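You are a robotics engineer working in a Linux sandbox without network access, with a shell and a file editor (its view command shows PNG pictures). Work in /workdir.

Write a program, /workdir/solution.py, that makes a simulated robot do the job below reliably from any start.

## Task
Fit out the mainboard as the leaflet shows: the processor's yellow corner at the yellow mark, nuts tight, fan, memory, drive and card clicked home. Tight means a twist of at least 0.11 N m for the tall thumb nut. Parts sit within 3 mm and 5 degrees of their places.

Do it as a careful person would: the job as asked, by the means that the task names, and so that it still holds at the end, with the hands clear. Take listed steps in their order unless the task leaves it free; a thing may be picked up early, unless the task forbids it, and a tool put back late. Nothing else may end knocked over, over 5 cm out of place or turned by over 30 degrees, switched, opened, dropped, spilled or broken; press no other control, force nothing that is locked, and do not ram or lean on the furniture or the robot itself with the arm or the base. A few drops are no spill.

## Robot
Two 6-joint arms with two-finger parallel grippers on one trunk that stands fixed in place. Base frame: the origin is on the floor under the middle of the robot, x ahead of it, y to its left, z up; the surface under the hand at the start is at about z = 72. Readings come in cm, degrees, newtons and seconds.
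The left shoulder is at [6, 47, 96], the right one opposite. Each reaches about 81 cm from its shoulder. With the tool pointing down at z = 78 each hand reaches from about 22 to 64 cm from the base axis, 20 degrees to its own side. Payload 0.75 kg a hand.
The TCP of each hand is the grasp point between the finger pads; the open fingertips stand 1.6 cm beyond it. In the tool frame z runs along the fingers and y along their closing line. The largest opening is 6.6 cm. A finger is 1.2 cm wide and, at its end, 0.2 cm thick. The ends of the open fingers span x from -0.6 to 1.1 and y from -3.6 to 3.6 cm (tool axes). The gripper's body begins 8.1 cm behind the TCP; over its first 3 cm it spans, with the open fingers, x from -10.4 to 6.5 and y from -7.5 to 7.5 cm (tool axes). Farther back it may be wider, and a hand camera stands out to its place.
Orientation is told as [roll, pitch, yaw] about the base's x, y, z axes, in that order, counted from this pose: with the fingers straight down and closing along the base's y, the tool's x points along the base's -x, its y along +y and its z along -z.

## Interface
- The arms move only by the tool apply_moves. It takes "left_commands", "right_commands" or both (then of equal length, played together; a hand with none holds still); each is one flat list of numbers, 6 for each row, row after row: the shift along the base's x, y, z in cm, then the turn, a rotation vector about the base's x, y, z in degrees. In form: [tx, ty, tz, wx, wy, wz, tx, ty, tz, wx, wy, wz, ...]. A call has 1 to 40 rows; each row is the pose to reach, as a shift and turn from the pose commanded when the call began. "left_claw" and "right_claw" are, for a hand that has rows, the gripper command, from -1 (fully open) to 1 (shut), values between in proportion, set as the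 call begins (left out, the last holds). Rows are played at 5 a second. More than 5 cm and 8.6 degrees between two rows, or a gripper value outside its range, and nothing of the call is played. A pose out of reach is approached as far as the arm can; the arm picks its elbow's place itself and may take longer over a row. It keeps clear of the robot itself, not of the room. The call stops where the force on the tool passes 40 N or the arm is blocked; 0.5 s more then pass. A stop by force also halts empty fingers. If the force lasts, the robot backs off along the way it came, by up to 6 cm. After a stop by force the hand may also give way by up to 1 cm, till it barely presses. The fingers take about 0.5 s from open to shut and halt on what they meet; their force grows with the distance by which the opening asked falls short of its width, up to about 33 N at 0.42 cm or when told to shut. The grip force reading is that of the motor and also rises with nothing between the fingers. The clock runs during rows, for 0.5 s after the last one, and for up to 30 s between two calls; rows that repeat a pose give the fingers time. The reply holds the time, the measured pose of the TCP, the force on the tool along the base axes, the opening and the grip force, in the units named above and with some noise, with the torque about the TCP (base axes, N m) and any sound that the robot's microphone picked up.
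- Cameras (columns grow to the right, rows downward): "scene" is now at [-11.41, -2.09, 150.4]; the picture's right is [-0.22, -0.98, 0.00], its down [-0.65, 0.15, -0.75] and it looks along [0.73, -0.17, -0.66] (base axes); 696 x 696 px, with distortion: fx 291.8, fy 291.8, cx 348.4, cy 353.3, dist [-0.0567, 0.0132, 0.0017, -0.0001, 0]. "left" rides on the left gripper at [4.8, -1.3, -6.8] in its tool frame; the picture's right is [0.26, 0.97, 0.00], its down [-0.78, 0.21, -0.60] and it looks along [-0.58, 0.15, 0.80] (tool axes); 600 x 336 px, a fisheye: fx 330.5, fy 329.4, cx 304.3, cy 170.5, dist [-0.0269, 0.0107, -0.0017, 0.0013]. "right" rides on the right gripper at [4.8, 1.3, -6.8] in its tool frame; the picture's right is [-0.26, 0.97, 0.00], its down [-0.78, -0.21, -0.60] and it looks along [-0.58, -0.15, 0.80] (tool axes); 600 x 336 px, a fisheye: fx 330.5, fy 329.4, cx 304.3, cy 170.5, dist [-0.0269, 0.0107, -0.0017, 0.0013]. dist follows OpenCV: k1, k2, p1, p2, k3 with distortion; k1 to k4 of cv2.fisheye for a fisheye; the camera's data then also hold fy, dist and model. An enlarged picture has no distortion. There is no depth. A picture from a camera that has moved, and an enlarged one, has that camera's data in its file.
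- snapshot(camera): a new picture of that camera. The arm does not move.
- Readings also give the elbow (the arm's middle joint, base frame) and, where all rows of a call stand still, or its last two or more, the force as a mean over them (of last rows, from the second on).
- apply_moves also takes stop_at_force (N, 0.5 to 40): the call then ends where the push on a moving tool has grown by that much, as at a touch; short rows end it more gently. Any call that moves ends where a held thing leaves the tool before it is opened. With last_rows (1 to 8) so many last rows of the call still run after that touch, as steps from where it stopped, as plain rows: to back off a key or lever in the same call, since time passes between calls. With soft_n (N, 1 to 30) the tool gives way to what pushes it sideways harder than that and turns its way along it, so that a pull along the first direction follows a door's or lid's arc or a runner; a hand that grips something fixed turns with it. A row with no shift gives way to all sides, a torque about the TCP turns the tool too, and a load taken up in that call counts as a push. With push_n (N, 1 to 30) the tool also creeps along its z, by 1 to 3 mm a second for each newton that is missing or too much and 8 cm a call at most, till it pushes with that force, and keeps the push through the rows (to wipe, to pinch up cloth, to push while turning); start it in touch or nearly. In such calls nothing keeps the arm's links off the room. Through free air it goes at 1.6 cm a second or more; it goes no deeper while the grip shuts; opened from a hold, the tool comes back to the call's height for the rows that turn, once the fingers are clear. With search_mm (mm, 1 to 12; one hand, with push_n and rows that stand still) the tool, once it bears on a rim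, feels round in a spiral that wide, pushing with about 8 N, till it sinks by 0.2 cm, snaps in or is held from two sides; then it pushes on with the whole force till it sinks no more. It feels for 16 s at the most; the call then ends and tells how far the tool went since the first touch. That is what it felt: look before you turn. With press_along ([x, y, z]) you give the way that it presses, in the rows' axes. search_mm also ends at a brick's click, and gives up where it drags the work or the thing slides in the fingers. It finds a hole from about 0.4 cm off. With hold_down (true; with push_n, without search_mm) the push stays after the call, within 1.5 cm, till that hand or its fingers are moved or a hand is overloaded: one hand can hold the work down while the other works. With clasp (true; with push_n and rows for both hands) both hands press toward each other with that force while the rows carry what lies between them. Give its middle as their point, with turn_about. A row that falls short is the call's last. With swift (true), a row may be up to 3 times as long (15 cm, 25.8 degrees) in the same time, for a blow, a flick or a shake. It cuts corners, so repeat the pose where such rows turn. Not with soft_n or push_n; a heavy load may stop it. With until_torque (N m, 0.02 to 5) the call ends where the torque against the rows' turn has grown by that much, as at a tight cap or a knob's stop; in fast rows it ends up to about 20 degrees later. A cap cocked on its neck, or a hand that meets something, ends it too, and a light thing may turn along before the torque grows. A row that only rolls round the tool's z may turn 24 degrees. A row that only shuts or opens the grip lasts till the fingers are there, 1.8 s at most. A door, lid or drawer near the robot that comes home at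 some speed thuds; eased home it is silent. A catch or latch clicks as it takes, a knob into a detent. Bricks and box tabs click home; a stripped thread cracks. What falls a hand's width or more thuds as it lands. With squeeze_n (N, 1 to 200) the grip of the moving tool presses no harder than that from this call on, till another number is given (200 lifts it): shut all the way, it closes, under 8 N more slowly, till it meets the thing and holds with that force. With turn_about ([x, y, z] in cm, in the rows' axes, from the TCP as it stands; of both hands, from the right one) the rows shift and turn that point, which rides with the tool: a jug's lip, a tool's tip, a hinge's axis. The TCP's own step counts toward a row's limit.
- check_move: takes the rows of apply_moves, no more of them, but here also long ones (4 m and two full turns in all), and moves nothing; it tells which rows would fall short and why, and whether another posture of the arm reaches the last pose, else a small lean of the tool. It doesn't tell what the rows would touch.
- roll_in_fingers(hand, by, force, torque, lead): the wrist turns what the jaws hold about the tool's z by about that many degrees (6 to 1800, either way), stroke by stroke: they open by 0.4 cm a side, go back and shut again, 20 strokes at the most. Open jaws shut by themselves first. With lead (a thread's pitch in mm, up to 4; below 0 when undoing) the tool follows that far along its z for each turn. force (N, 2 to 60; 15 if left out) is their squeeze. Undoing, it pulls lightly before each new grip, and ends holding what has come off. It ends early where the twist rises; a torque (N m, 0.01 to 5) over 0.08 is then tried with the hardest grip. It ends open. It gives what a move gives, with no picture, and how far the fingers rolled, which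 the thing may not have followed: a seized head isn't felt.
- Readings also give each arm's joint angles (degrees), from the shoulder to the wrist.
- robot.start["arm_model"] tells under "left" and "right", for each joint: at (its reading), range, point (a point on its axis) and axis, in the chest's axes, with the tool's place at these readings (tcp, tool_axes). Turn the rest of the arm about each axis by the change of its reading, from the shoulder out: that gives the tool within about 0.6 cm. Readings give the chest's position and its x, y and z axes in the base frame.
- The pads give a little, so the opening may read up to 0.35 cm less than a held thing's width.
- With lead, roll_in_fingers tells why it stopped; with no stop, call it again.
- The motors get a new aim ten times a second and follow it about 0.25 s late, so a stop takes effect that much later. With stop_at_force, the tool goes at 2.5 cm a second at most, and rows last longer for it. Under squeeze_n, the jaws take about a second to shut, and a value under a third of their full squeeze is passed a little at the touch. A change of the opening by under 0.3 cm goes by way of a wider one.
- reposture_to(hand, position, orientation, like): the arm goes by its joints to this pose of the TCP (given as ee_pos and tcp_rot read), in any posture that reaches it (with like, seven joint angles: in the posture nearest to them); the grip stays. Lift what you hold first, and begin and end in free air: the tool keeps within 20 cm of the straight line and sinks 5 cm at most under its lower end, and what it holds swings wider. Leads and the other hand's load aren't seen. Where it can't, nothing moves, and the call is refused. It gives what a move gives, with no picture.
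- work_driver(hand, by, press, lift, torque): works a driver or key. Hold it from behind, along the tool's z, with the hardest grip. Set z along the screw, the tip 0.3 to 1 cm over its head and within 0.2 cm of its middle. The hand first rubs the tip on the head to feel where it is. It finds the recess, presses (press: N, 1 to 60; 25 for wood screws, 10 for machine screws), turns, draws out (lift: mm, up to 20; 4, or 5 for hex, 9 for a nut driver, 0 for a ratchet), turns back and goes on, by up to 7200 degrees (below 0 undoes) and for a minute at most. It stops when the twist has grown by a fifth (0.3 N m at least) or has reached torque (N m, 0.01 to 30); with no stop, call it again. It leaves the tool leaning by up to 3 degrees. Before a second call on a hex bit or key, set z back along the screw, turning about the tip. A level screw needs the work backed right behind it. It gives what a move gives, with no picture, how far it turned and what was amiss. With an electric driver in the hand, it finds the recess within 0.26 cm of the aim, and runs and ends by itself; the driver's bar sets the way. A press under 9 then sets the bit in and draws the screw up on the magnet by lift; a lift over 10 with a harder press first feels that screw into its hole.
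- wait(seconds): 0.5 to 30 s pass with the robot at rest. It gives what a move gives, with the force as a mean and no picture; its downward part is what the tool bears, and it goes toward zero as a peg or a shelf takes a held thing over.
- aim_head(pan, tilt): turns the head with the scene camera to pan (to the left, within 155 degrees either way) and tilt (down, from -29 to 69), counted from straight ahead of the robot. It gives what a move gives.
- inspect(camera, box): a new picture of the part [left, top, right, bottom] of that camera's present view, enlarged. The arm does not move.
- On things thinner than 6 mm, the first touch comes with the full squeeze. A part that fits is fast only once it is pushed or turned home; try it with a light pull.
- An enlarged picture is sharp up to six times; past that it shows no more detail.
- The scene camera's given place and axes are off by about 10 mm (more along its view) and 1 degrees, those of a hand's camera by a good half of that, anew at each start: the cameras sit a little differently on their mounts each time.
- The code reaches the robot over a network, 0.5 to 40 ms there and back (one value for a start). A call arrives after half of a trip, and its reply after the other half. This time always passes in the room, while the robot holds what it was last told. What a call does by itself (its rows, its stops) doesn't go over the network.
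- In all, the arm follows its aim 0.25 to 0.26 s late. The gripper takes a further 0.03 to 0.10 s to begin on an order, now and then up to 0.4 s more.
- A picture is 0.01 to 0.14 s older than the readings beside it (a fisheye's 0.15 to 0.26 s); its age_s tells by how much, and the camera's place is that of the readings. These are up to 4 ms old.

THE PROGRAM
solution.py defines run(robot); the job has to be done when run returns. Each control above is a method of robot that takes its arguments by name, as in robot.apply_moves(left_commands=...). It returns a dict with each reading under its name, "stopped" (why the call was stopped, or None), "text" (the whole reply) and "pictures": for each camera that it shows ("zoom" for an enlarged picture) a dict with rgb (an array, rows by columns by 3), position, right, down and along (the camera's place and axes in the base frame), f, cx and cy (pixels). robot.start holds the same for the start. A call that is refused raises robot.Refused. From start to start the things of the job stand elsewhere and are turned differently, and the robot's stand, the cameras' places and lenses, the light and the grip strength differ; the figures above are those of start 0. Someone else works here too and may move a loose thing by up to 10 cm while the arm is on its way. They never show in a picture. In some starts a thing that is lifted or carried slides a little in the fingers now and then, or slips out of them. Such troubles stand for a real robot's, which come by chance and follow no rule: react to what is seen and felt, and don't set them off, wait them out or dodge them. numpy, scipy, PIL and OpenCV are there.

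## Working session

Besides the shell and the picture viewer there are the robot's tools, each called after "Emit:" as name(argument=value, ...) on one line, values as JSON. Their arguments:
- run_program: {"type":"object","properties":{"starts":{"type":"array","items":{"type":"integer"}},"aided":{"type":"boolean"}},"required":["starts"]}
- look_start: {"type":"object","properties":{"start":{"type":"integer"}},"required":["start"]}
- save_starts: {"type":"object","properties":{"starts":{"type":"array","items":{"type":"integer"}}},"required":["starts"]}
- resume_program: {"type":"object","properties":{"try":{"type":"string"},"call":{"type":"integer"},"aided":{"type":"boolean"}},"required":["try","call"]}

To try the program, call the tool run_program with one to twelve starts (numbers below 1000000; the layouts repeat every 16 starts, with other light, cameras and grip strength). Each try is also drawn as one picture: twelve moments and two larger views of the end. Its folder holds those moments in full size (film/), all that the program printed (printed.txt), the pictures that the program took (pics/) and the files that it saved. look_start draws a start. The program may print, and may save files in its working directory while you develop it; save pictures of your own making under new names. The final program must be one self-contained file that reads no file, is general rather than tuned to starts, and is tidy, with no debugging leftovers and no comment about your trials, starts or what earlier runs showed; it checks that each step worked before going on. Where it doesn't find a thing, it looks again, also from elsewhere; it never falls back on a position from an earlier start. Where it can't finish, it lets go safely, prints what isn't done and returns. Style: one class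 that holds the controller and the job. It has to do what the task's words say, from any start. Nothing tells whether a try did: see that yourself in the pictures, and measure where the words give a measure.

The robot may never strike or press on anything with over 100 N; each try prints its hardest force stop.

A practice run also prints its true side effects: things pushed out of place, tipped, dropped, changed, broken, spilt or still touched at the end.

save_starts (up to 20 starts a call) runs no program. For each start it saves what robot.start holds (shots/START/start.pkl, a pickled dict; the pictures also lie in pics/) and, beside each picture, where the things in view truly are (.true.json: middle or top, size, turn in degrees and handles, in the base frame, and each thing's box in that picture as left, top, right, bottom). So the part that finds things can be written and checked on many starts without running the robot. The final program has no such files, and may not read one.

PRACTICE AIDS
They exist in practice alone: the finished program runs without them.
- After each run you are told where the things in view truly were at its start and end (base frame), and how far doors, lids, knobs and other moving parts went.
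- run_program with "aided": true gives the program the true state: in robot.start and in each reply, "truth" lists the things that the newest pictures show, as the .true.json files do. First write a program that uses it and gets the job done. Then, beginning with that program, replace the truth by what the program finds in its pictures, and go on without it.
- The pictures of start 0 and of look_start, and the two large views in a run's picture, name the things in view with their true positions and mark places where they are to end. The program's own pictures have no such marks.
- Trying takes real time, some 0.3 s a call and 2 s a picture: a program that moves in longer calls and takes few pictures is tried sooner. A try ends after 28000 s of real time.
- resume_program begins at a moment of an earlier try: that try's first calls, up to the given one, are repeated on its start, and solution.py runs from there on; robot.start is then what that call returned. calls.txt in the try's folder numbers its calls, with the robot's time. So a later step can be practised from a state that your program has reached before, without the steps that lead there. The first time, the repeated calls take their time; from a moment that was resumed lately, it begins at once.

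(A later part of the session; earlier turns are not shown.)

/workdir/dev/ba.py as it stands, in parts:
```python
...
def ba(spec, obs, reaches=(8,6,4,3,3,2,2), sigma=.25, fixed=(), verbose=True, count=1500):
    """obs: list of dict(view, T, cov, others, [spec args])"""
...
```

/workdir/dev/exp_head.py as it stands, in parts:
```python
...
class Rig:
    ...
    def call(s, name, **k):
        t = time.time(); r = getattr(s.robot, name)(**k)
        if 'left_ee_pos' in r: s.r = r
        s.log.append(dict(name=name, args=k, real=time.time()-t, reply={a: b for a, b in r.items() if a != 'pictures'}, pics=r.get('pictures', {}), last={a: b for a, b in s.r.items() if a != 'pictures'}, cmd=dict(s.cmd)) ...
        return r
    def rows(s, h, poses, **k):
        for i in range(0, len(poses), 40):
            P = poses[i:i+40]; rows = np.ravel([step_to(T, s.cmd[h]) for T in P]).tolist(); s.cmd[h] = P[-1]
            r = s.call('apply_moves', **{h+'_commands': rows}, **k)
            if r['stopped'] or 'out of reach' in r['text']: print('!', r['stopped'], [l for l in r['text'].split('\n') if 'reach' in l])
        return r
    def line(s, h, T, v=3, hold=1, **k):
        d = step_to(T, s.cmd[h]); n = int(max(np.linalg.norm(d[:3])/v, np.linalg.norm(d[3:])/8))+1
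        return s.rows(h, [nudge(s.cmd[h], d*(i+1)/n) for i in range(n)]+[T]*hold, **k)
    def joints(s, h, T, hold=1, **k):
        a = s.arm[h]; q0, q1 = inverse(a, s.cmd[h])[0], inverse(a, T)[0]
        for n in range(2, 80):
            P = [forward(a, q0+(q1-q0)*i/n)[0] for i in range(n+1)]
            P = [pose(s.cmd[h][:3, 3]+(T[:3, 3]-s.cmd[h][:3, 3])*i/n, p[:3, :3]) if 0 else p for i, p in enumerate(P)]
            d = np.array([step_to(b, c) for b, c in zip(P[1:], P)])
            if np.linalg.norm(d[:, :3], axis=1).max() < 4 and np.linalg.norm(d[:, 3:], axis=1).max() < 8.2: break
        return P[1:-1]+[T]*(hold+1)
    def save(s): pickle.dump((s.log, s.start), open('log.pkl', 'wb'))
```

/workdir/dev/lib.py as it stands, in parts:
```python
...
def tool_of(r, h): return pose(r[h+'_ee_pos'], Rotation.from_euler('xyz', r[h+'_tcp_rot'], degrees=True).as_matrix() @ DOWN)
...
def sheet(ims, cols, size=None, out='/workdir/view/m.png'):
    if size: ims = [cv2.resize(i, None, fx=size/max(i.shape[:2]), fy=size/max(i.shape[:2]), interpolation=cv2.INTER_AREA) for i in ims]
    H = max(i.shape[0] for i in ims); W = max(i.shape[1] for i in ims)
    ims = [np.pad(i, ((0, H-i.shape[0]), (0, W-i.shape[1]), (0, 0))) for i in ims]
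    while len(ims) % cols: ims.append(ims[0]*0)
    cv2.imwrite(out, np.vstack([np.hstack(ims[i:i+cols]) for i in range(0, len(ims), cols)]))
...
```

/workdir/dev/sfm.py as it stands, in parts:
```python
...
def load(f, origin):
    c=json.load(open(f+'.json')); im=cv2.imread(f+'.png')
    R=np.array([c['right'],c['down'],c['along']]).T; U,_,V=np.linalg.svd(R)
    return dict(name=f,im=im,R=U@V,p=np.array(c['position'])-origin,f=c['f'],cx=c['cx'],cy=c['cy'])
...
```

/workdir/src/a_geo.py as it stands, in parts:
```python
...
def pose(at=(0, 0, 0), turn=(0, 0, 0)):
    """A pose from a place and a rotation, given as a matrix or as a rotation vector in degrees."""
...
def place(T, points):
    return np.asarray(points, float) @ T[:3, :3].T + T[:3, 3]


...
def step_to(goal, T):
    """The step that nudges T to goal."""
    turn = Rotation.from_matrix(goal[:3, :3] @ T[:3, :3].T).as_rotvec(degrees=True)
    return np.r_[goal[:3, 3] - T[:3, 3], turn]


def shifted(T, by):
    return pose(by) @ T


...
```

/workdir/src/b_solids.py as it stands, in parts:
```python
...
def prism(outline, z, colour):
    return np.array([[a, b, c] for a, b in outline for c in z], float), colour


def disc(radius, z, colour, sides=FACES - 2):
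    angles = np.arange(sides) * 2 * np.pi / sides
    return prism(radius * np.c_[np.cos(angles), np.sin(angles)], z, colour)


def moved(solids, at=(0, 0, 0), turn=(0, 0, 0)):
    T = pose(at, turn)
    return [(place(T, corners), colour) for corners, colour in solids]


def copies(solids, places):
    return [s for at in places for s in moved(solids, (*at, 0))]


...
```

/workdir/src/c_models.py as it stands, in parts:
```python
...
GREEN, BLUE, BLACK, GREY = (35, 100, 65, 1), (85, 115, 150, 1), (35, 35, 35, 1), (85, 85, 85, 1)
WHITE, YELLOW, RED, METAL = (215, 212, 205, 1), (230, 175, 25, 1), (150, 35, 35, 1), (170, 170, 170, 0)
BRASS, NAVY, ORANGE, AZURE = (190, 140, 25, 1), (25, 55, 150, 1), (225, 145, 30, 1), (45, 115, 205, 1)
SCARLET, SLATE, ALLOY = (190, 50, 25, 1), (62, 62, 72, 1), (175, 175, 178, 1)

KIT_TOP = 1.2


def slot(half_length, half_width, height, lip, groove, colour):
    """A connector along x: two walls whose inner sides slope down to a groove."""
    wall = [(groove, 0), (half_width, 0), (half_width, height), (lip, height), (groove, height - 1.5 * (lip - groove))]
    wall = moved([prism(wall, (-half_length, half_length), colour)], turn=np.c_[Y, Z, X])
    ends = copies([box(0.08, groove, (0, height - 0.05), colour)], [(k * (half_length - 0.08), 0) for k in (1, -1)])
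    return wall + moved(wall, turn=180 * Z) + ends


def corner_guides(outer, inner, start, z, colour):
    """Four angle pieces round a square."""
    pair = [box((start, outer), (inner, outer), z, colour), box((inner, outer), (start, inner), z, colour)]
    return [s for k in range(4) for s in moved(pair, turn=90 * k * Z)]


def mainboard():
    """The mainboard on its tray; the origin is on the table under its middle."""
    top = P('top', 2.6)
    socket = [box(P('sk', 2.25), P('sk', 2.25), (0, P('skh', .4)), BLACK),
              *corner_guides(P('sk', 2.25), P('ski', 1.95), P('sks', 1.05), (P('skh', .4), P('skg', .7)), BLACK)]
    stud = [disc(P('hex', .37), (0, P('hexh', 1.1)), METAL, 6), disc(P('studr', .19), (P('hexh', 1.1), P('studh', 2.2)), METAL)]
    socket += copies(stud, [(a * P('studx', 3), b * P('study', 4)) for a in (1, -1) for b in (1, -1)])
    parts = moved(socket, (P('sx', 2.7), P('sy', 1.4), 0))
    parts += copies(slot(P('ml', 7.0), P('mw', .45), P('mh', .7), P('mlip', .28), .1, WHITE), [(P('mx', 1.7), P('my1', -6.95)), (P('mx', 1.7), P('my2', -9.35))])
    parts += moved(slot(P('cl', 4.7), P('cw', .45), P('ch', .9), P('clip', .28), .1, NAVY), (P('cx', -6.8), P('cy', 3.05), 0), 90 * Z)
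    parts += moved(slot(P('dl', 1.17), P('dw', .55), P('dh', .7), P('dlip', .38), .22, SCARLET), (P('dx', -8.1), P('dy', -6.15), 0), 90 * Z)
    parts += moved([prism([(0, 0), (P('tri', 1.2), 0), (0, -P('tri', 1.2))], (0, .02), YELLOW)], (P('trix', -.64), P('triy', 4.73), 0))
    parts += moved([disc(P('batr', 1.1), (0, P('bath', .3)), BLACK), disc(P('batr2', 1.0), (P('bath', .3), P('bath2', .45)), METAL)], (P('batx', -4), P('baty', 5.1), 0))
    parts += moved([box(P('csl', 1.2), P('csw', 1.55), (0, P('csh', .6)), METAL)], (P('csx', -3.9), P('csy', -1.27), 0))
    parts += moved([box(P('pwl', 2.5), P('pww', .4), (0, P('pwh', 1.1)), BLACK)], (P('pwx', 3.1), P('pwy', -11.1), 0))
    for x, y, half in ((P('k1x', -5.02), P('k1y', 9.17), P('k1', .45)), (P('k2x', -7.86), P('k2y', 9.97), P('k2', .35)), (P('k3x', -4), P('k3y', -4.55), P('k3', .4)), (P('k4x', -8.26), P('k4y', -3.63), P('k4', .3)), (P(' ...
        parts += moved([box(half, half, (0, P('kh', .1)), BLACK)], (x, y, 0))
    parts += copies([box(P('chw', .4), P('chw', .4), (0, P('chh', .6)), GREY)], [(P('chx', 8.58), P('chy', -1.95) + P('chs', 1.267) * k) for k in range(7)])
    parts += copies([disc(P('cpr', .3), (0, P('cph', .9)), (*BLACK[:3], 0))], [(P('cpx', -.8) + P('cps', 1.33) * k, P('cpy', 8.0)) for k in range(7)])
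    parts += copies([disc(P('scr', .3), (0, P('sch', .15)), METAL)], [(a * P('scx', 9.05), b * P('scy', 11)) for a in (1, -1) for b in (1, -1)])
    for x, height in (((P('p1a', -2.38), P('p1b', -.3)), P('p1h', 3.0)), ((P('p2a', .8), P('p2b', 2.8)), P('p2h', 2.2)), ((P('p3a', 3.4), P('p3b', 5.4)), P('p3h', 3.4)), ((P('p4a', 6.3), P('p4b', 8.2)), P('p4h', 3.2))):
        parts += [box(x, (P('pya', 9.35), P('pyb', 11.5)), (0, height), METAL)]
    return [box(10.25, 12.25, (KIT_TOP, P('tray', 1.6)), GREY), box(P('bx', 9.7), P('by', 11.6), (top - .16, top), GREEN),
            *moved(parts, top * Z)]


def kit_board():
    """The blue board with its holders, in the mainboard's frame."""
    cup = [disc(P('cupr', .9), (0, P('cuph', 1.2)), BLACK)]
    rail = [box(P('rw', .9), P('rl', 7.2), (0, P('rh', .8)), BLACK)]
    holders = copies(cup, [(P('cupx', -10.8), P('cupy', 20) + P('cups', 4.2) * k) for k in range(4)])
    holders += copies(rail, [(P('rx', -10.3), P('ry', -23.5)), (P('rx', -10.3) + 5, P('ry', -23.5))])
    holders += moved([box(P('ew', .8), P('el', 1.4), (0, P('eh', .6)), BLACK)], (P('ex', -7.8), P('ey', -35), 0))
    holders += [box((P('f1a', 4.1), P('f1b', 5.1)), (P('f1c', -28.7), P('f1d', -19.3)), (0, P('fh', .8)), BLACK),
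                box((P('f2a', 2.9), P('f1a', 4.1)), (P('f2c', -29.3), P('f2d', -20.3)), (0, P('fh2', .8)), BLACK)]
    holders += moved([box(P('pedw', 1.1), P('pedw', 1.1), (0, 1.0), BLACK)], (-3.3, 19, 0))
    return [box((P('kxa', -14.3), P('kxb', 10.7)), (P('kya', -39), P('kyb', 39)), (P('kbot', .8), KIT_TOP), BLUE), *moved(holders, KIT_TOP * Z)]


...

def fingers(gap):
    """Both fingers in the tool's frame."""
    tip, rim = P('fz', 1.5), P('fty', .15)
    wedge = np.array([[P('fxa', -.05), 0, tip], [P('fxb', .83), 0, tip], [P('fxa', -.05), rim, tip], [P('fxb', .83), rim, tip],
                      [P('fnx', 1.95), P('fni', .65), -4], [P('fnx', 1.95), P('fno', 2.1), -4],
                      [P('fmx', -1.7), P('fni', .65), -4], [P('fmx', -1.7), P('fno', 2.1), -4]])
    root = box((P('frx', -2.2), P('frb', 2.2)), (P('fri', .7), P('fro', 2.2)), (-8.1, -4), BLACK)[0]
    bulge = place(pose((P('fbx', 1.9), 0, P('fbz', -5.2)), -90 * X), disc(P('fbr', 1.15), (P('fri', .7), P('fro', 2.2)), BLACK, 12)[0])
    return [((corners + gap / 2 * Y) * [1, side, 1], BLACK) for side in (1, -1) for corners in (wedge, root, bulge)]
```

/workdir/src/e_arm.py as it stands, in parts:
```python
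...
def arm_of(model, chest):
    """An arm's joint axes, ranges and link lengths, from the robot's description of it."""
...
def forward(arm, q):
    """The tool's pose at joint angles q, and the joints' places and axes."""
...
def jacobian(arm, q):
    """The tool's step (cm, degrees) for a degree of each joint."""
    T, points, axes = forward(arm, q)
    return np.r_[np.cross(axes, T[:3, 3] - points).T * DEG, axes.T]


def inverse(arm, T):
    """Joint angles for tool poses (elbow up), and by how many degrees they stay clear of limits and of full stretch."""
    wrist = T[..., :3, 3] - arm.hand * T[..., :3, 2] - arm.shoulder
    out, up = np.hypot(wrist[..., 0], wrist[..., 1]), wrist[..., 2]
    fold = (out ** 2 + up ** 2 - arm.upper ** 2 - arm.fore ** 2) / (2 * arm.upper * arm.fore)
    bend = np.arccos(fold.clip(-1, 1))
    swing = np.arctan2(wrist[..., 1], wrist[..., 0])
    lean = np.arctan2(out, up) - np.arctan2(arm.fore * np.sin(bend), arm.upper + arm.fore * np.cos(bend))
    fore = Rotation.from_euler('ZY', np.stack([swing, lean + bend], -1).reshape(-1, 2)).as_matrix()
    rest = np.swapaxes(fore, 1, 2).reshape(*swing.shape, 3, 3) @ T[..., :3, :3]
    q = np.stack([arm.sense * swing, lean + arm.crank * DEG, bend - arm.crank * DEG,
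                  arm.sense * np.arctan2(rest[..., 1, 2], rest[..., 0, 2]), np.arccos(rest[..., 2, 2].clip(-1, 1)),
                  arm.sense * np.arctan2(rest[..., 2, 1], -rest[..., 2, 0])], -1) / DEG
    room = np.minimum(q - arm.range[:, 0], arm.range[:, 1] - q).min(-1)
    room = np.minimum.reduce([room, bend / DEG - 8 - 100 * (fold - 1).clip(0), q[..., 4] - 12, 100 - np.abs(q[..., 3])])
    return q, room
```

View /workdir/view/m.png

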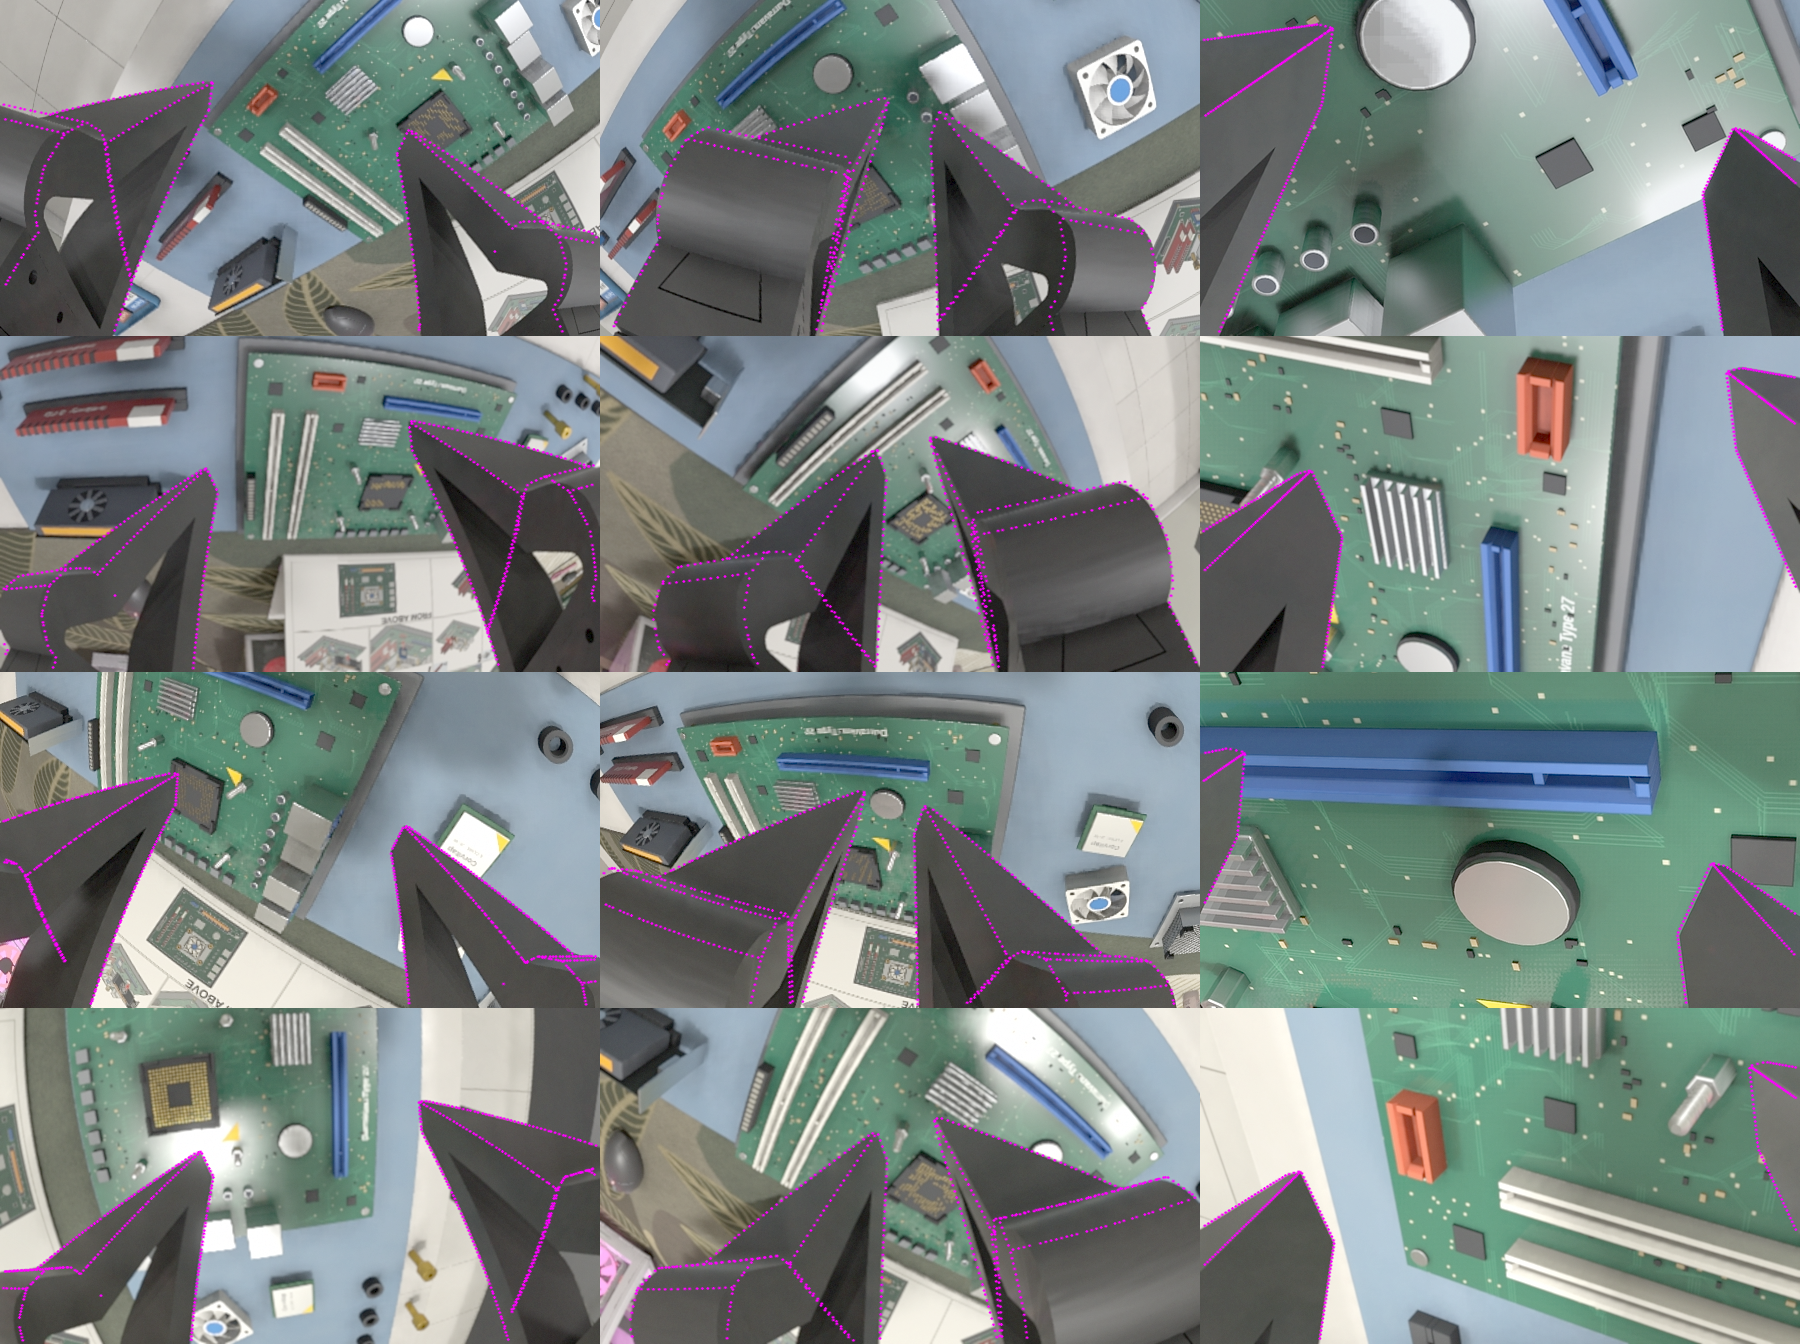

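```bash
cd /workdir && cat >> dev/lib.py <<'E'
def plot(panels, cols, w=300, h=240, out='/workdir/view/m.png'):
    ims=[]; C=[(200,60,0),(0,0,220),(0,150,0),(150,0,150),(0,140,200),(80,80,80)]
    for title,series in panels:
        im=np.full((h,w,3),255,np.uint8); A=np.concatenate([np.c_[x,y] for x,y in series]); lo,hi=A.min(0),A.max(0)+1e-9
        f=lambda p:(np.array([8,h-16])+(p-lo)/(hi-lo)*[w-16,-(h-34)])
        z=f(np.zeros(2)).astype(int); cv2.line(im,(0,z[1]),(w,z[1]),(200,200,200)); cv2.line(im,(z[0],0),(z[0],h),(200,200,200))
        for k,(x,y) in enumerate(series):
            p=f(np.c_[x,y]).astype(np.int32); cv2.polylines(im,[p],False,C[k%6],1,cv2.LINE_AA)
            for u in p: cv2.circle(im,tuple(map(int,u)),1,C[k%6],-1)
        cv2.putText(im,f'{title} y {lo[1]:.2f}..{hi[1]:.2f}',(2,11),0,.38,(0,0,0)); cv2.putText(im,f'x {lo[0]:.2f}..{hi[0]:.2f}',(2,h-3),0,.38,(0,0,0)); cv2.rectangle(im,(0,0),(w-1,h-1),(0,0,0)); ims.append(im)
    sheet(ims,cols,out=out)
E
cat > solution.py <<'E'
exec(open('/workdir/dev/exp_head.py').read())
def run(robot):
    g = Rig(robot)
    G = {'left': pose([42, 18, 84], DOWN), 'right': pose([38, -18, 84], pose(turn=[0,0,40])[:3,:3]@DOWN)}
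    for h in G: g.rows(h, g.joints(h, shifted(G[h],[0,0,10]))); g.line(h, G[h])
    q0 = {h: inverse(g.arm[h], G[h])[0] for h in G}
    def go(dqs):
        k = {}
        for h in G:
            P = [forward(g.arm[h], q0[h]+dq)[0] for dq in dqs]
            k[h+'_commands'] = np.ravel([step_to(T, g.cmd[h]) for T in P]).tolist(); g.cmd[h] = P[-1]
        g.call('apply_moves', **k)
    S = np.array([1,-1,1,1,1,1.])
    for a in np.r_[np.arange(1,13), np.arange(11,-13,-1), np.arange(-11,7)]*.2: go([S*a])
    go([S*2.0]); 
    for t in (.5,.5,1,2,4): g.call('wait', seconds=t)
    go([S*.5, -S*1.0])
    for t in (.5,.5,1,2,4): g.call('wait', seconds=t)
    for n in (0,1,2,3,5):
        go([S*1.0,S*2.5]+[S*2.5]*n); go([S*1.0,-S*.5]+[-S*.5]*n)
    for base in (0,.3,-.3):
        go([S*(base+a) for a in np.repeat([1.6,-1.3,1.05,-.85,.7,-.55,.42,-.3,.2,0],2)])
    g.save()
E
```

```text
(no output)
```

Emit:
run_program(starts=[3])

```text
start 3: the program ran to its end; ended at 96 s after 83 calls; force stops 0; side effects: none; picture: runs/006_start3/film.png
truly, at the start (base frame, cm): processor middle [37.0, 16.0, 74.4], turned -90.0 degrees; finned heatsink middle [45.8, 36.6, 74.5], turned -30.0 degrees; tall thumb nut middle [32.5, 12.5, 75.1], turned 167.0 degrees; tall thumb nut middle [25.2, 19.0, 73.9], turned 167.0 degrees; tall thumb nut middle [31.6, 25.9, 75.1], turned 144.0 degrees; tall thumb nut middle [33.0, 37.1, 73.9], turned -74.0 degrees; white heatsink fan middle [45.5, 16.0, 73.9], turned -90.0 degrees; red memory stick middle [29.9, -26.5, 75.0], turned 180.0 degrees; red memory stick middle [34.9, -26.5, 75.0], turned 180.0 degrees; plug-in drive middle [32.5, -38.0, 75.0], turned -90.0 degrees; graphics card middle [43.8, -27.0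, 76.7], turned -90.0 degrees; test mainboard middle [40.3, -3.0, 75.6], turned -90.0 degrees; blue kit board middle [38.5, -3.0, 73.2], turned -90.0 degrees; mainboard leaflet middle [64.3, 7.6, 85.7], turned -89.0 degrees
truly, at the end (base frame, cm): processor middle [37.0, 16.0, 74.4], turned -90.0 degrees; finned heatsink middle [45.8, 36.6, 74.5], turned -30.0 degrees; tall thumb nut middle [32.5, 12.5, 75.1], turned 167.0 degrees; tall thumb nut middle [25.2, 19.0, 73.9], turned 167.0 degrees; tall thumb nut middle [31.6, 25.9, 75.1], turned 144.0 degrees; tall thumb nut middle [33.0, 37.1, 73.9], turned -74.0 degrees; white heatsink fan middle [45.5, 16.0, 73.9], turned -90.0 degrees; red memory stick middle [29.9, -26.5, 75.0], turned 180.0 degrees; red memory stick middle [34.9, -26.5, 75.0], turned 180.0 degrees; plug-in drive middle [32.5, -38.0, 75.0], turned -90.0 degrees; graphics card middle [43.8, -27.0, 76.7], turned -90.0 degrees; blue kit board middle [38.5, -3.0, 73.2], turned -90.0 degrees; test mainboard middle [40.3, -3.0, 75.6], turned -90.0 degrees; mainboard leaflet middle [64.3, 7.6, 85.7], turned -89.0 degrees; computer mouse middle [65.4, -30.9, 74.1], turned -94.0 degrees; dropper cap middle [69.3, 48.8, 78.9], turned 0.0 degrees
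```

Emit:
run_program(starts=[4])

```text
start 4: the program ran to its end; ended at 95 s after 83 calls; force stops 0; side effects: none; picture: runs/007_start4/film.png
truly, at the start (base frame, cm): processor middle [42.0, 16.0, 74.4], turned -90.0 degrees; finned heatsink middle [39.2, 38.6, 74.1], turned 146.0 degrees; tall thumb nut middle [37.4, 13.1, 75.1], turned 144.0 degrees; tall thumb nut middle [34.1, 15.7, 75.1], turned -172.0 degrees; tall thumb nut middle [29.0, 25.7, 73.9], turned -62.0 degrees; tall thumb nut middle [30.3, 31.9, 73.9], turned -45.0 degrees; white heatsink fan middle [52.3, 15.4, 73.9], turned 47.0 degrees; red memory stick middle [34.9, -26.5, 75.0], turned 180.0 degrees; red memory stick middle [39.9, -26.5, 75.0], turned 180.0 degrees; plug-in drive middle [37.5, -38.0, 75.0], turned -90.0 degrees; graphics card middle [48.8, -27.0, 76.7], turned -90.0 degrees; test mainboard middle [45.3, -3.0, 75.6], turned -90.0 degrees; blue kit board middle [43.5, -3.0, 73.2], turned -90.0 degrees; mainboard leaflet middle [68.7, 8.9, 85.7], turned -91.0 degrees
truly, at the end (base frame, cm): processor middle [42.0, 16.0, 74.4], turned -90.0 degrees; finned heatsink middle [39.2, 38.6, 74.1], turned 146.0 degrees; tall thumb nut middle [37.4, 13.1, 75.1], turned 144.0 degrees; tall thumb nut middle [34.1, 15.7, 75.1], turned -172.0 degrees; tall thumb nut middle [29.0, 25.7, 73.9], turned -62.0 degrees; tall thumb nut middle [30.3, 31.9, 73.9], turned -45.0 degrees; white heatsink fan middle [52.3, 15.4, 73.9], turned 47.0 degrees; red memory stick middle [34.9, -26.5, 75.0], turned 180.0 degrees; red memory stick middle [39.9, -26.5, 75.0], turned 180.0 degrees; plug-in drive middle [37.5, -38.0, 75.0], turned -90.0 degrees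; graphics card middle [48.8, -27.0, 76.7], turned -90.0 degrees; blue kit board middle [43.5, -3.0, 73.2], turned -90.0 degrees; test mainboard middle [45.3, -3.0, 75.6], turned -90.0 degrees; mainboard leaflet middle [68.7, 8.9, 85.7], turned -91.0 degrees; computer mouse middle [70.4, -30.9, 74.1], turned -94.0 degrees; solid state drive middle [42.0, -60.0, 72.7], turned -92.0 degrees
```

```bash
ls -la --time-style=full-iso /workdir/runs/00[67]*
```

```text
/workdir/runs/006_start3:
total 1248
drwxr-xr-x  4 agent agent    4096 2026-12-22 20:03:41.118234864 +0000 .
drwxr-xr-x 20 agent agent    4096 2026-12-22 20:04:14.350236266 +0000 ..
-rw-r--r--  1 agent agent    1738 1970-01-01 00:00:00.000000000 +0000 calls.txt
drwxr-xr-x  2 agent agent    4096 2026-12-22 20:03:41.098234863 +0000 film
-rw-r--r--  1 agent agent 1014076 1970-01-01 00:00:00.000000000 +0000 film.png
-rw-r--r--  1 agent agent  234785 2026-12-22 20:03:30.946896557 +0000 log.pkl
drwxr-xr-x  2 agent agent    4096 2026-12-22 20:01:59.905505959 +0000 pics
-rw-r--r--  1 agent agent       0 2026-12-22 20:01:59.874230594 +0000 printed.txt
-rw-r--r--  1 agent agent    1065 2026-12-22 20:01:59.354535945 +0000 solution.py

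/workdir/runs/007_start4:
total 1348
drwxr-xr-x  4 agent agent    4096 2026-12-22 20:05:52.550240408 +0000 .
drwxr-xr-x 20 agent agent    4096 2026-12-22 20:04:14.350236266 +0000 ..
-rw-r--r--  1 agent agent    1738 1970-01-01 00:00:00.000000000 +0000 calls.txt
drwxr-xr-x  2 agent agent    4096 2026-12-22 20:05:52.538240407 +0000 film
-rw-r--r--  1 agent agent 1117044 1970-01-01 00:00:00.000000000 +0000 film.png
-rw-r--r--  1 agent agent  234786 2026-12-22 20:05:41.133521913 +0000 log.pkl
drwxr-xr-x  2 agent agent    4096 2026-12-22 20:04:14.928600965 +0000 pics
-rw-r--r--  1 agent agent       0 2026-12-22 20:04:14.895755471 +0000 printed.txt
-rw-r--r--  1 agent agent    1065 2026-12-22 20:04:14.356209255 +0000 solution.py
```

```bash
cd /workdir && cat > dev/t9.py <<'E'
exec(open('/workdir/dev/ba.py').read())
P1=[[] for j in range(18)]
for d in ('006_start3','007_start4'):
  L,s=pickle.load(open(f'runs/{d}/log.pkl','rb'))
  for h in ('left','right'):
    arm=arm_of(s['arm_model'][h],pose([0,0,96])); R=[]
    for l in L[4:]:
        q=inverse(arm,l['cmd'][h])[0]; qr=inverse(arm,tool_of(l['reply'],h))[0]
        J=jacobian(arm,qr); tau=J[:3].T@l['reply'][h+'_force']/DEG/100+J[3:].T@l['reply'][h+'_wrist_torque']
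        R.append([q,qr,tau])
    R=np.array(R); R[:,:2]-=R[0,0]; print(d,h,q,'start tau',s[h+'_force'])
    for j in range(6):
        P1[j].append((R[:54,0,j],R[:54,1,j])); P1[6+j].append((R[:,2,j],R[:,0,j]-R[:,1,j])); P1[12+j].append((np.arange(25),R[54:,1,j]-R[54:,0,j]))
    print('deg/Nm',[np.polyfit(R[:54,2,j],R[:54,0,j]-R[:54,1,j],1).round(2).tolist() for j in range(6)])
plot([(f'q{j%6+1}',p) for j,p in enumerate(P1)],6)
E
python3 dev/t9.py
```

```text
006_start3 left [38.55 30.47 89.45 -0.3  59.77 38.55] start tau [0.4, -0.9, 0.2]
deg/Nm [[-0.37, 0.08], [0.09, -0.14], [-0.09, -0.97], [-0.66, -0.11], [-0.13, 0.59], [-2.5, 0.13]]
006_start3 right [41.88 25.6  98.01 -0.3  56.08  1.88] start tau [-0.8, 1.0, -1.1]
deg/Nm [[-0.19, 0.41], [0.09, 0.23], [-0.09, -0.63], [-0.85, -1.17], [-0.12, -0.22], [-2.39, 1.1]]
007_start4 left [38.55 30.46 89.45 -0.3  59.78 38.55] start tau [-0.7, 0.4, 0.1]
deg/Nm [[-0.21, 0.13], [-0.21, 0.36], [-0.06, -1.24], [-0.7, -0.34], [-0.18, 0.54], [-2.94, 0.22]]
007_start4 right [41.88 25.6  98.02 -0.3  56.08  1.88] start tau [-0.1, 0.4, 0.6]
deg/Nm [[-0.35, 0.44], [-0.14, 0.23], [-0.09, -0.43], [-0.65, -1.15], [-0.16, -0.45], [-2.03, 1.08]]
```

View /workdir/view/m.png

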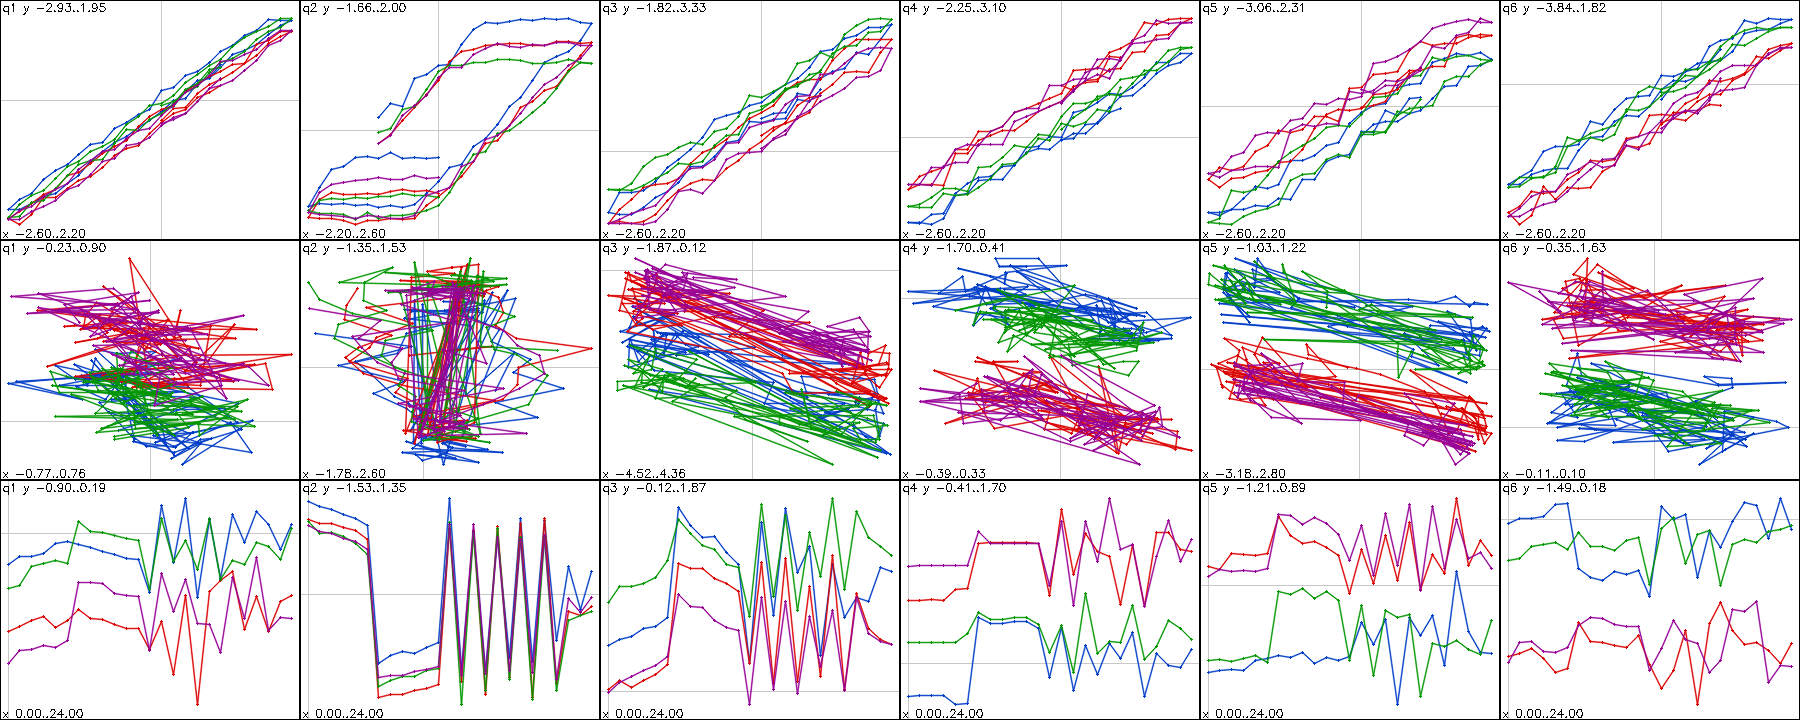

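```bash
cd /workdir && cat > dev/t9.py <<'E'
exec(open('/workdir/dev/ba.py').read())
A={}
for d in ('006_start3','007_start4'):
  L,s=pickle.load(open(f'runs/{d}/log.pkl','rb'))
  for h in ('left','right'):
    arm=arm_of(s['arm_model'][h],pose([0,0,96]))
    A[d,h]=np.array([np.r_[inverse(arm,l['cmd'][h])[0]-inverse(arm,tool_of(l['reply'],h))[0],step_to(l['cmd'][h],tool_of(l['reply'],h))] for l in L[4:]])
a,b=A['006_start3','right'],A['007_start4','right']
for i in range(18,40): print(a[i,:6],b[i,:6],a[i,6:])
x=a[28:40]-a[28:40].mean(0); y=b[28:40]-b[28:40].mean(0)
print(x.std(0),(x*y).mean(0)/x.std(0)/y.std(0))
print(np.corrcoef(np.concatenate([v[26:40,6:]-v[26:40,6:].mean(0) for v in A.values()]).T))
print(a[54:,:6])
E
python3 dev/t9.py
```

```text
[ 0.23  0.77 -1.   -1.39 -0.66  0.7 ] [ 0.2   0.77 -0.58 -1.23 -0.69  0.78] [ 0.68  0.31 -0.15 -0.27 -1.45  0.29]
[ 0.19  0.98 -1.11 -1.18 -0.3   0.95] [ 0.26  0.96 -0.76 -1.42 -0.71  0.83] [ 0.59  0.26 -0.25 -0.46 -0.98 -0.12]
[ 0.18  1.15 -1.13 -1.36 -0.46  0.93] [ 0.2   1.1  -0.76 -1.12 -0.78  0.72] [ 0.65  0.23 -0.38 -0.57 -1.09 -0.01]
[ 0.32  1.14 -0.95 -1.54 -0.63  1.07] [ 0.3   0.95 -0.57 -1.31 -0.93  0.72] [ 0.58  0.24 -0.44 -0.68 -1.19  0.1 ]
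[ 0.21  1.18 -0.96 -1.13 -0.48  0.83] [ 0.35  1.08 -0.68 -1.36 -0.26  1.  ] [ 0.51  0.23 -0.47 -0.53 -0.83 -0.  ]
[ 0.19  1.21 -1.01 -1.21 -0.67  0.65] [ 0.46  1.21 -0.8  -1.55 -0.37  1.11] [ 0.61  0.26 -0.47 -0.45 -1.03  0.2 ]
[ 0.23  1.22 -0.99 -1.27 -0.    1.02] [ 0.32  1.04 -0.62 -1.16 -0.6   1.04] [ 0.42  0.11 -0.48 -0.94 -0.53 -0.09]
[ 0.35  1.16 -0.9  -1.35 -0.34  0.88] [ 0.31  1.16 -0.79 -1.35 -0.65  0.94] [ 0.42  0.21 -0.48 -0.79 -0.81  0.22]
[ 0.3   1.03 -0.88 -1.44 -0.54  1.27] [ 0.37  0.96 -0.58 -1.44 -0.87  1.43] [ 0.53  0.21 -0.39 -0.63 -1.08 -0.17]
[ 0.26  1.18 -0.97 -1.28 -0.4   1.12] [ 0.22  1.08 -0.6  -1.28 -0.68  1.28] [ 0.5   0.21 -0.46 -0.66 -0.84 -0.16]
[ 0.29  1.11 -0.9  -1.35 -0.51  0.89] [ 0.22  1.11 -0.78 -1.36 -0.83  0.91] [ 0.5   0.21 -0.45 -0.64 -0.96  0.15]
[ 0.32  0.99 -0.72 -1.56 -0.76  1.02] [ 0.23  1.1  -0.71 -1.2  -0.69  0.93] [ 0.53  0.18 -0.43 -0.64 -1.22  0.16]
[ 0.19  1.07 -0.8  -1.29 -0.58  1.02] [ 0.37  1.   -0.58 -1.4  -0.92  0.87] [ 0.51  0.15 -0.46 -0.59 -0.92 -0.12]
[ 0.3   1.09 -0.97 -1.49 -0.61  1.14] [ 0.31  0.98 -0.45 -1.49 -1.03  1.15] [ 0.59  0.25 -0.39 -0.59 -1.18 -0.01]
[ 0.22  1.22 -1.09 -1.22 -0.43  0.99] [ 0.27  1.05 -0.54 -1.22 -0.8   0.94] [ 0.56  0.24 -0.45 -0.55 -0.87 -0.08]
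[ 0.24  1.13 -0.99 -1.3  -0.53  0.73] [ 0.32  1.04 -0.63 -1.42 -0.9   0.89] [ 0.56  0.23 -0.42 -0.54 -0.99  0.23]
[ 0.23  1.07 -0.95 -1.39 -0.81  0.96] [ 0.2   1.12 -0.69 -1.17 -0.7   1.01] [ 0.64  0.26 -0.39 -0.4  -1.26  0.05]
[ 0.2   1.03 -0.8  -1.25 -0.7   0.93] [ 0.21  1.08 -0.8  -1.37 -0.86  1.02] [ 0.54  0.19 -0.42 -0.45 -1.02 -0.03]
[ 0.53  0.85 -0.64 -1.19 -0.28  1.44] [ 0.42  0.88 -0.6  -1.17 -0.56  1.22] [ 0.2   0.27 -0.36 -0.65 -0.68 -0.25]
[ 0.5   0.62 -0.39 -0.97 -0.31  1.4 ] [ 0.43  0.64 -0.4  -0.96 -0.52  1.23] [ 0.1   0.23 -0.3  -0.51 -0.57 -0.36]
[ 0.31  0.42 -0.25 -0.74 -0.16  0.79] [ 0.52  0.43 -0.18 -1.23 -0.35  1.29] [ 0.08  0.1  -0.21 -0.45 -0.38 -0.07]
[ 0.49  0.29 -0.2  -1.39 -0.08  1.37] [ 0.56  0.28 -0.03 -1.15 -0.24  1.41] [ 0.09  0.06 -0.12 -0.84 -0.73 -0.11]
[0.12 0.29 0.29 0.21 0.22 0.22 0.21 0.06 0.1  0.11 0.26 0.16] [0.65 0.97 0.76 0.37 0.74 0.61 0.89 0.47 0.93 0.39 0.55 0.53]
[[ 1.    0.34 -0.8  -0.06 -0.8   0.15]
 [ 0.34  1.   -0.4   0.49 -0.14  0.02]
 [-0.8  -0.4   1.   -0.09  0.46 -0.01]
 [-0.06  0.49 -0.09  1.    0.21  0.01]
 [-0.8  -0.14  0.46  0.21  1.   -0.2 ]
 [ 0.15  0.02 -0.01  0.01 -0.2   1.  ]]
[[ 0.52 -1.06 -0.02 -0.65 -0.19  1.11]
 [ 0.49 -0.99 -0.11 -0.65 -0.17  1.08]
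 [ 0.46 -0.99 -0.04 -0.66 -0.33  1.04]
 [ 0.44 -0.94 -0.11 -0.65 -0.32  1.12]
 [ 0.49 -0.89 -0.16 -0.76 -0.3   1.24]
 [ 0.46 -0.77 -0.25 -0.77 -0.33  1.2 ]
 [ 0.4   1.44 -1.23 -1.24 -0.71  0.83]
 [ 0.45  1.4  -1.19 -1.24 -0.51  0.98]
 [ 0.46  1.41 -1.18 -1.24 -0.43  0.99]
 [ 0.48  1.34 -1.09 -1.24 -0.45  1.01]
 [ 0.5   1.32 -1.04 -1.24 -0.38  1.04]
 [ 0.5   1.27 -0.97 -1.23 -0.3   0.94]
 [ 0.61 -0.92 -0.27 -0.69  0.08  1.17]
 [ 0.47  1.22 -1.24 -1.58 -0.37  1.37]
 [ 0.74 -0.9  -0.07 -0.92 -0.02  1.21]
 [ 0.33  1.4  -1.28 -1.34 -0.51  0.89]
 [ 0.9  -0.95 -0.09 -1.15 -0.05  1.49]
 [ 0.31  1.17 -1.01 -1.1  -0.65  0.84]
 [ 0.25 -0.99 -0.14 -0.61  0.04  0.67]
 [ 0.2   1.44 -1.31 -1.21 -0.31  0.9 ]
 [ 0.51 -1.07 -0.02 -0.59 -0.12  1.01]
 [ 0.34  1.25 -0.94 -1.34 -0.89  0.99]
 [ 0.52  0.24 -0.6  -1.34 -0.2   1.06]
 [ 0.36  0.3  -0.5  -1.17 -0.46  1.16]
 [ 0.33  0.17 -0.45 -1.15 -0.31  1.  ]]
```

```bash
cd /workdir && python3 - <<'E'
import re
s=open('src/c_models.py').read()
a=s.index('def mainboard():'); b=s.index('def kit_board():')
s=s[:a]+'''def square(x, y):
    return [(a * x, b * y) for a in (1, -1) for b in (1, -1)]


def mainboard():
    """The mainboard on its tray; the origin is on the table under its middle."""
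    stud = [disc(.355, (0, .96), METAL, 6), disc(.19, (.96, 2.2), METAL)]
    socket = [box(2.2, 2.2, (0, .41), BLACK), *corner_guides(2.2, 1.91, 1, (.41, .68), BLACK)]
    parts = moved(socket + copies(stud, square(*STUDS)), (*SOCKET, 0))
    parts += copies(slot(7, .41, .73, .21, .1, WHITE), MEMORY_SLOTS)
    parts += moved(slot(4.6, .41, .77, .23, .1, NAVY), (*CARD_SLOT, 0), 90 * Z)
    parts += moved(slot(1.09, .54, .76, .35, .22, SCARLET), (*DRIVE_PORT, 0), 90 * Z)
    parts += [prism([(-.65, 4.65), (.56, 4.65), (-.65, 3.44)], (0, .02), YELLOW)]
    parts += moved([disc(1.1, (0, .33), BLACK), disc(1, (.33, .41), METAL)], (-4, 5, 0))
    parts += [box((-4.9, -2.9), (-2.7, .3), (0, P('csh', .4)), METAL), box((.5, 5.5), (-11.3, -10.5), (0, 1), BLACK)]
    for x, y, half in ((-5, 9, .45), (-7.8, 9.8, .35), (-4, -4.5, .4), (-8.2, -3.6, .3), (-7, -9.5, .5)):
        parts += moved([box(half, half, (0, .1), BLACK)], (x, y, 0))
    parts += copies([box(.39, .39, (0, .58), GREY)], [(8.4, -1.9 + 1.25 * k) for k in range(7)])
    parts += copies([disc(.3, (0, .79), (*BLACK[:3], 0))], [(-.8 + 1.3 * k, 7.9) for k in range(7)])
    parts += copies([disc(.29, (0, .12), METAL)], square(8.9, 10.8))
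    for x, height in (((-2.4, -.4), 2.8), ((.5, 2.7), 1.4), ((3.3, 5.3), 2.6), ((5.9, 7.7), 2.8)):
        parts += [box(x, (9.2, 11.4), (0, height), METAL)]
    return [box(10.25, 12.25, (KIT_TOP, 1.9), GREY), box(9.55, 11.45, (BOARD_TOP - .16, BOARD_TOP), GREEN),
            *moved(parts, BOARD_TOP * Z)]


'''+s[b:]
s=s.replace("KIT_TOP = 1.2\n","""KIT_TOP, BOARD_TOP = 1.2, 3.2
SOCKET, STUDS, CARD_SLOT, DRIVE_PORT = (2.6, 1.4), (3, 3.9), (-6.8, 3), (-8, -6)
MEMORY_SLOTS = (1.6, -6.8), (1.6, -9.2)
""")
a=s.index('def fingers(gap)')
s=s[:a]+'''def fingers(gap):
    """Both fingers, in the tool's frame."""
    tip = [(x, y, 1.5) for x in (-.14, .86) for y in (0, .17)]
    wedge = np.array(tip + [(x, y, -4) for x in (-2.15, 1.94) for y in (.57, 2.66)])
    root = box((-2.3, 1.93), (.61, 2.72), (-8.1, -4), BLACK)[0]
    bulge = place(pose((1.64, 0, -5), -90 * X), disc(1.09, (.61, 2.72), BLACK, 12)[0])
    return [((corners + gap / 2 * Y) * [1, side, 1], BLACK) for side in (1, -1) for corners in (wedge, root, bulge)]
'''
open('src/c_models.py','w').write(s)
s=open('src/e_arm.py').read()
s=s.replace('''def inverse(arm, T):
    """Joint angles for tool poses (elbow up), and by how many degrees they stay clear of limits and of full stretch."""''','''def inverse(arm, T, offsets=0):
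    """Joint readings for tool poses (elbow up), and by how many degrees they stay clear of limits and full stretch."""''')
s=s.replace("arm.sense * np.arctan2(rest[..., 2, 1], -rest[..., 2, 0])], -1) / DEG","arm.sense * np.arctan2(rest[..., 2, 1], -rest[..., 2, 0])], -1) / DEG - offsets")
open('src/e_arm.py','w').write(s)
E
python3 - <<'E'
import pickle,numpy as np
s=pickle.load(open('/workdir/shots/3/start.pkl','rb')); print(s.keys()); print(s['arm_model']['left']['range']); print({k:v for k,v in s['pictures']['scene'].items() if k!='rgb'})
exec(open('/workdir/dev/lib.py').read())
print(arm_of(s['arm_model']['left'],pose([0,0,96])))
E
cat runs/004_start3/calls.txt | sed -n 3,9p | cut -c1-200;  cat runs/004_start3/pics/046_zoom.json; cat runs/005_start13/pics/013_zoom.json;  cat runs/005_start13/pics/010_zoom.json
```

```text
dict_keys(['stopped', 'text', 'time_s', 'left_ee_pos', 'left_tcp_rot', 'left_force', 'left_wrist_torque', 'left_finger_gap', 'left_grip_force', 'left_joint angles', 'left_elbow', 'right_ee_pos', 'right_tcp_rot', 'right_force', 'right_wrist_torque', 'right_finger_gap', 'right_grip_force', 'right_joint angles', 'right_elbow', 'chest position', 'chest axes', 'head pan, tilt', 'pictures', 'arm_model'])
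[[-175.0, 175.0], [-104.0, 70.0], [0.0, 0.0], [2.0, 178.0], [-175.0, 175.0], [-105.0, 126.0], [-175.0, 175.0]]
{'position': array([-11.9 ,   0.55, 148.34]), 'right': array([ 0.0611, -0.9981,  0.    ]), 'down': array([-0.7842, -0.048 , -0.6186]), 'along': array([ 0.6175,  0.0378, -0.7857]), 'f': 307.3, 'cx': 348.4, 'cy': 353.3, 'fy': 307.2, 'dist': array([-0.0567,  0.0132,  0.0017, -0.0001,  0.    ]), 'model': 'radial', 'age_s': 0.022}
namespace(shoulder=array([ 6., 47., 96.]), sense=np.float64(-1.0), range=array([[-175.,  175.],
       [-104.,   70.],
       [   2.,  178.],
       [-175.,  175.],
       [-105.,  126.],
       [-175.,  175.]]), upper=np.float64(30.583508628017153), fore=np.float64(30.00006833325551), hand=np.float64(19.971264356569915), crank=np.float64(-11.232607552189293))
3 6.3 s inspect
4 8.4 s apply_moves
5 8.5 s inspect
6 10.0 s apply_moves
7 10.0 s inspect
8 11.6 s apply_moves
9 11.6 s inspect
{"position": [25.2, -3.6, 101.26], "right": [-0.0053, 1.0, 0.005], "down": [0.7329, 0.0005, 0.6804], "along": [0.6804, 0.0073, -0.7328], "f": 643.5, "cx": 311.2, "cy": 402.3, "age_s": 0.159}{"position": [39.96, -0.18, 92.46], "right": [-0.5454, 0.8231, -0.1582], "down": [0.4764, 0.4597, 0.7495], "along": [0.6896, 0.3334, -0.6428], "f": 860.3, "cx": 313.8, "cy": 517.2, "age_s": 0.172}{"position": [36.21, 11.68, 91.8], "right": [0.9114, 0.0791, 0.4039], "down": [-0.226, -0.7241, 0.6517], "along": [0.3439, -0.6851, -0.6421], "f": 192.1, "cx": 309.1, "cy": 303.3, "age_s": 0.154}
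```

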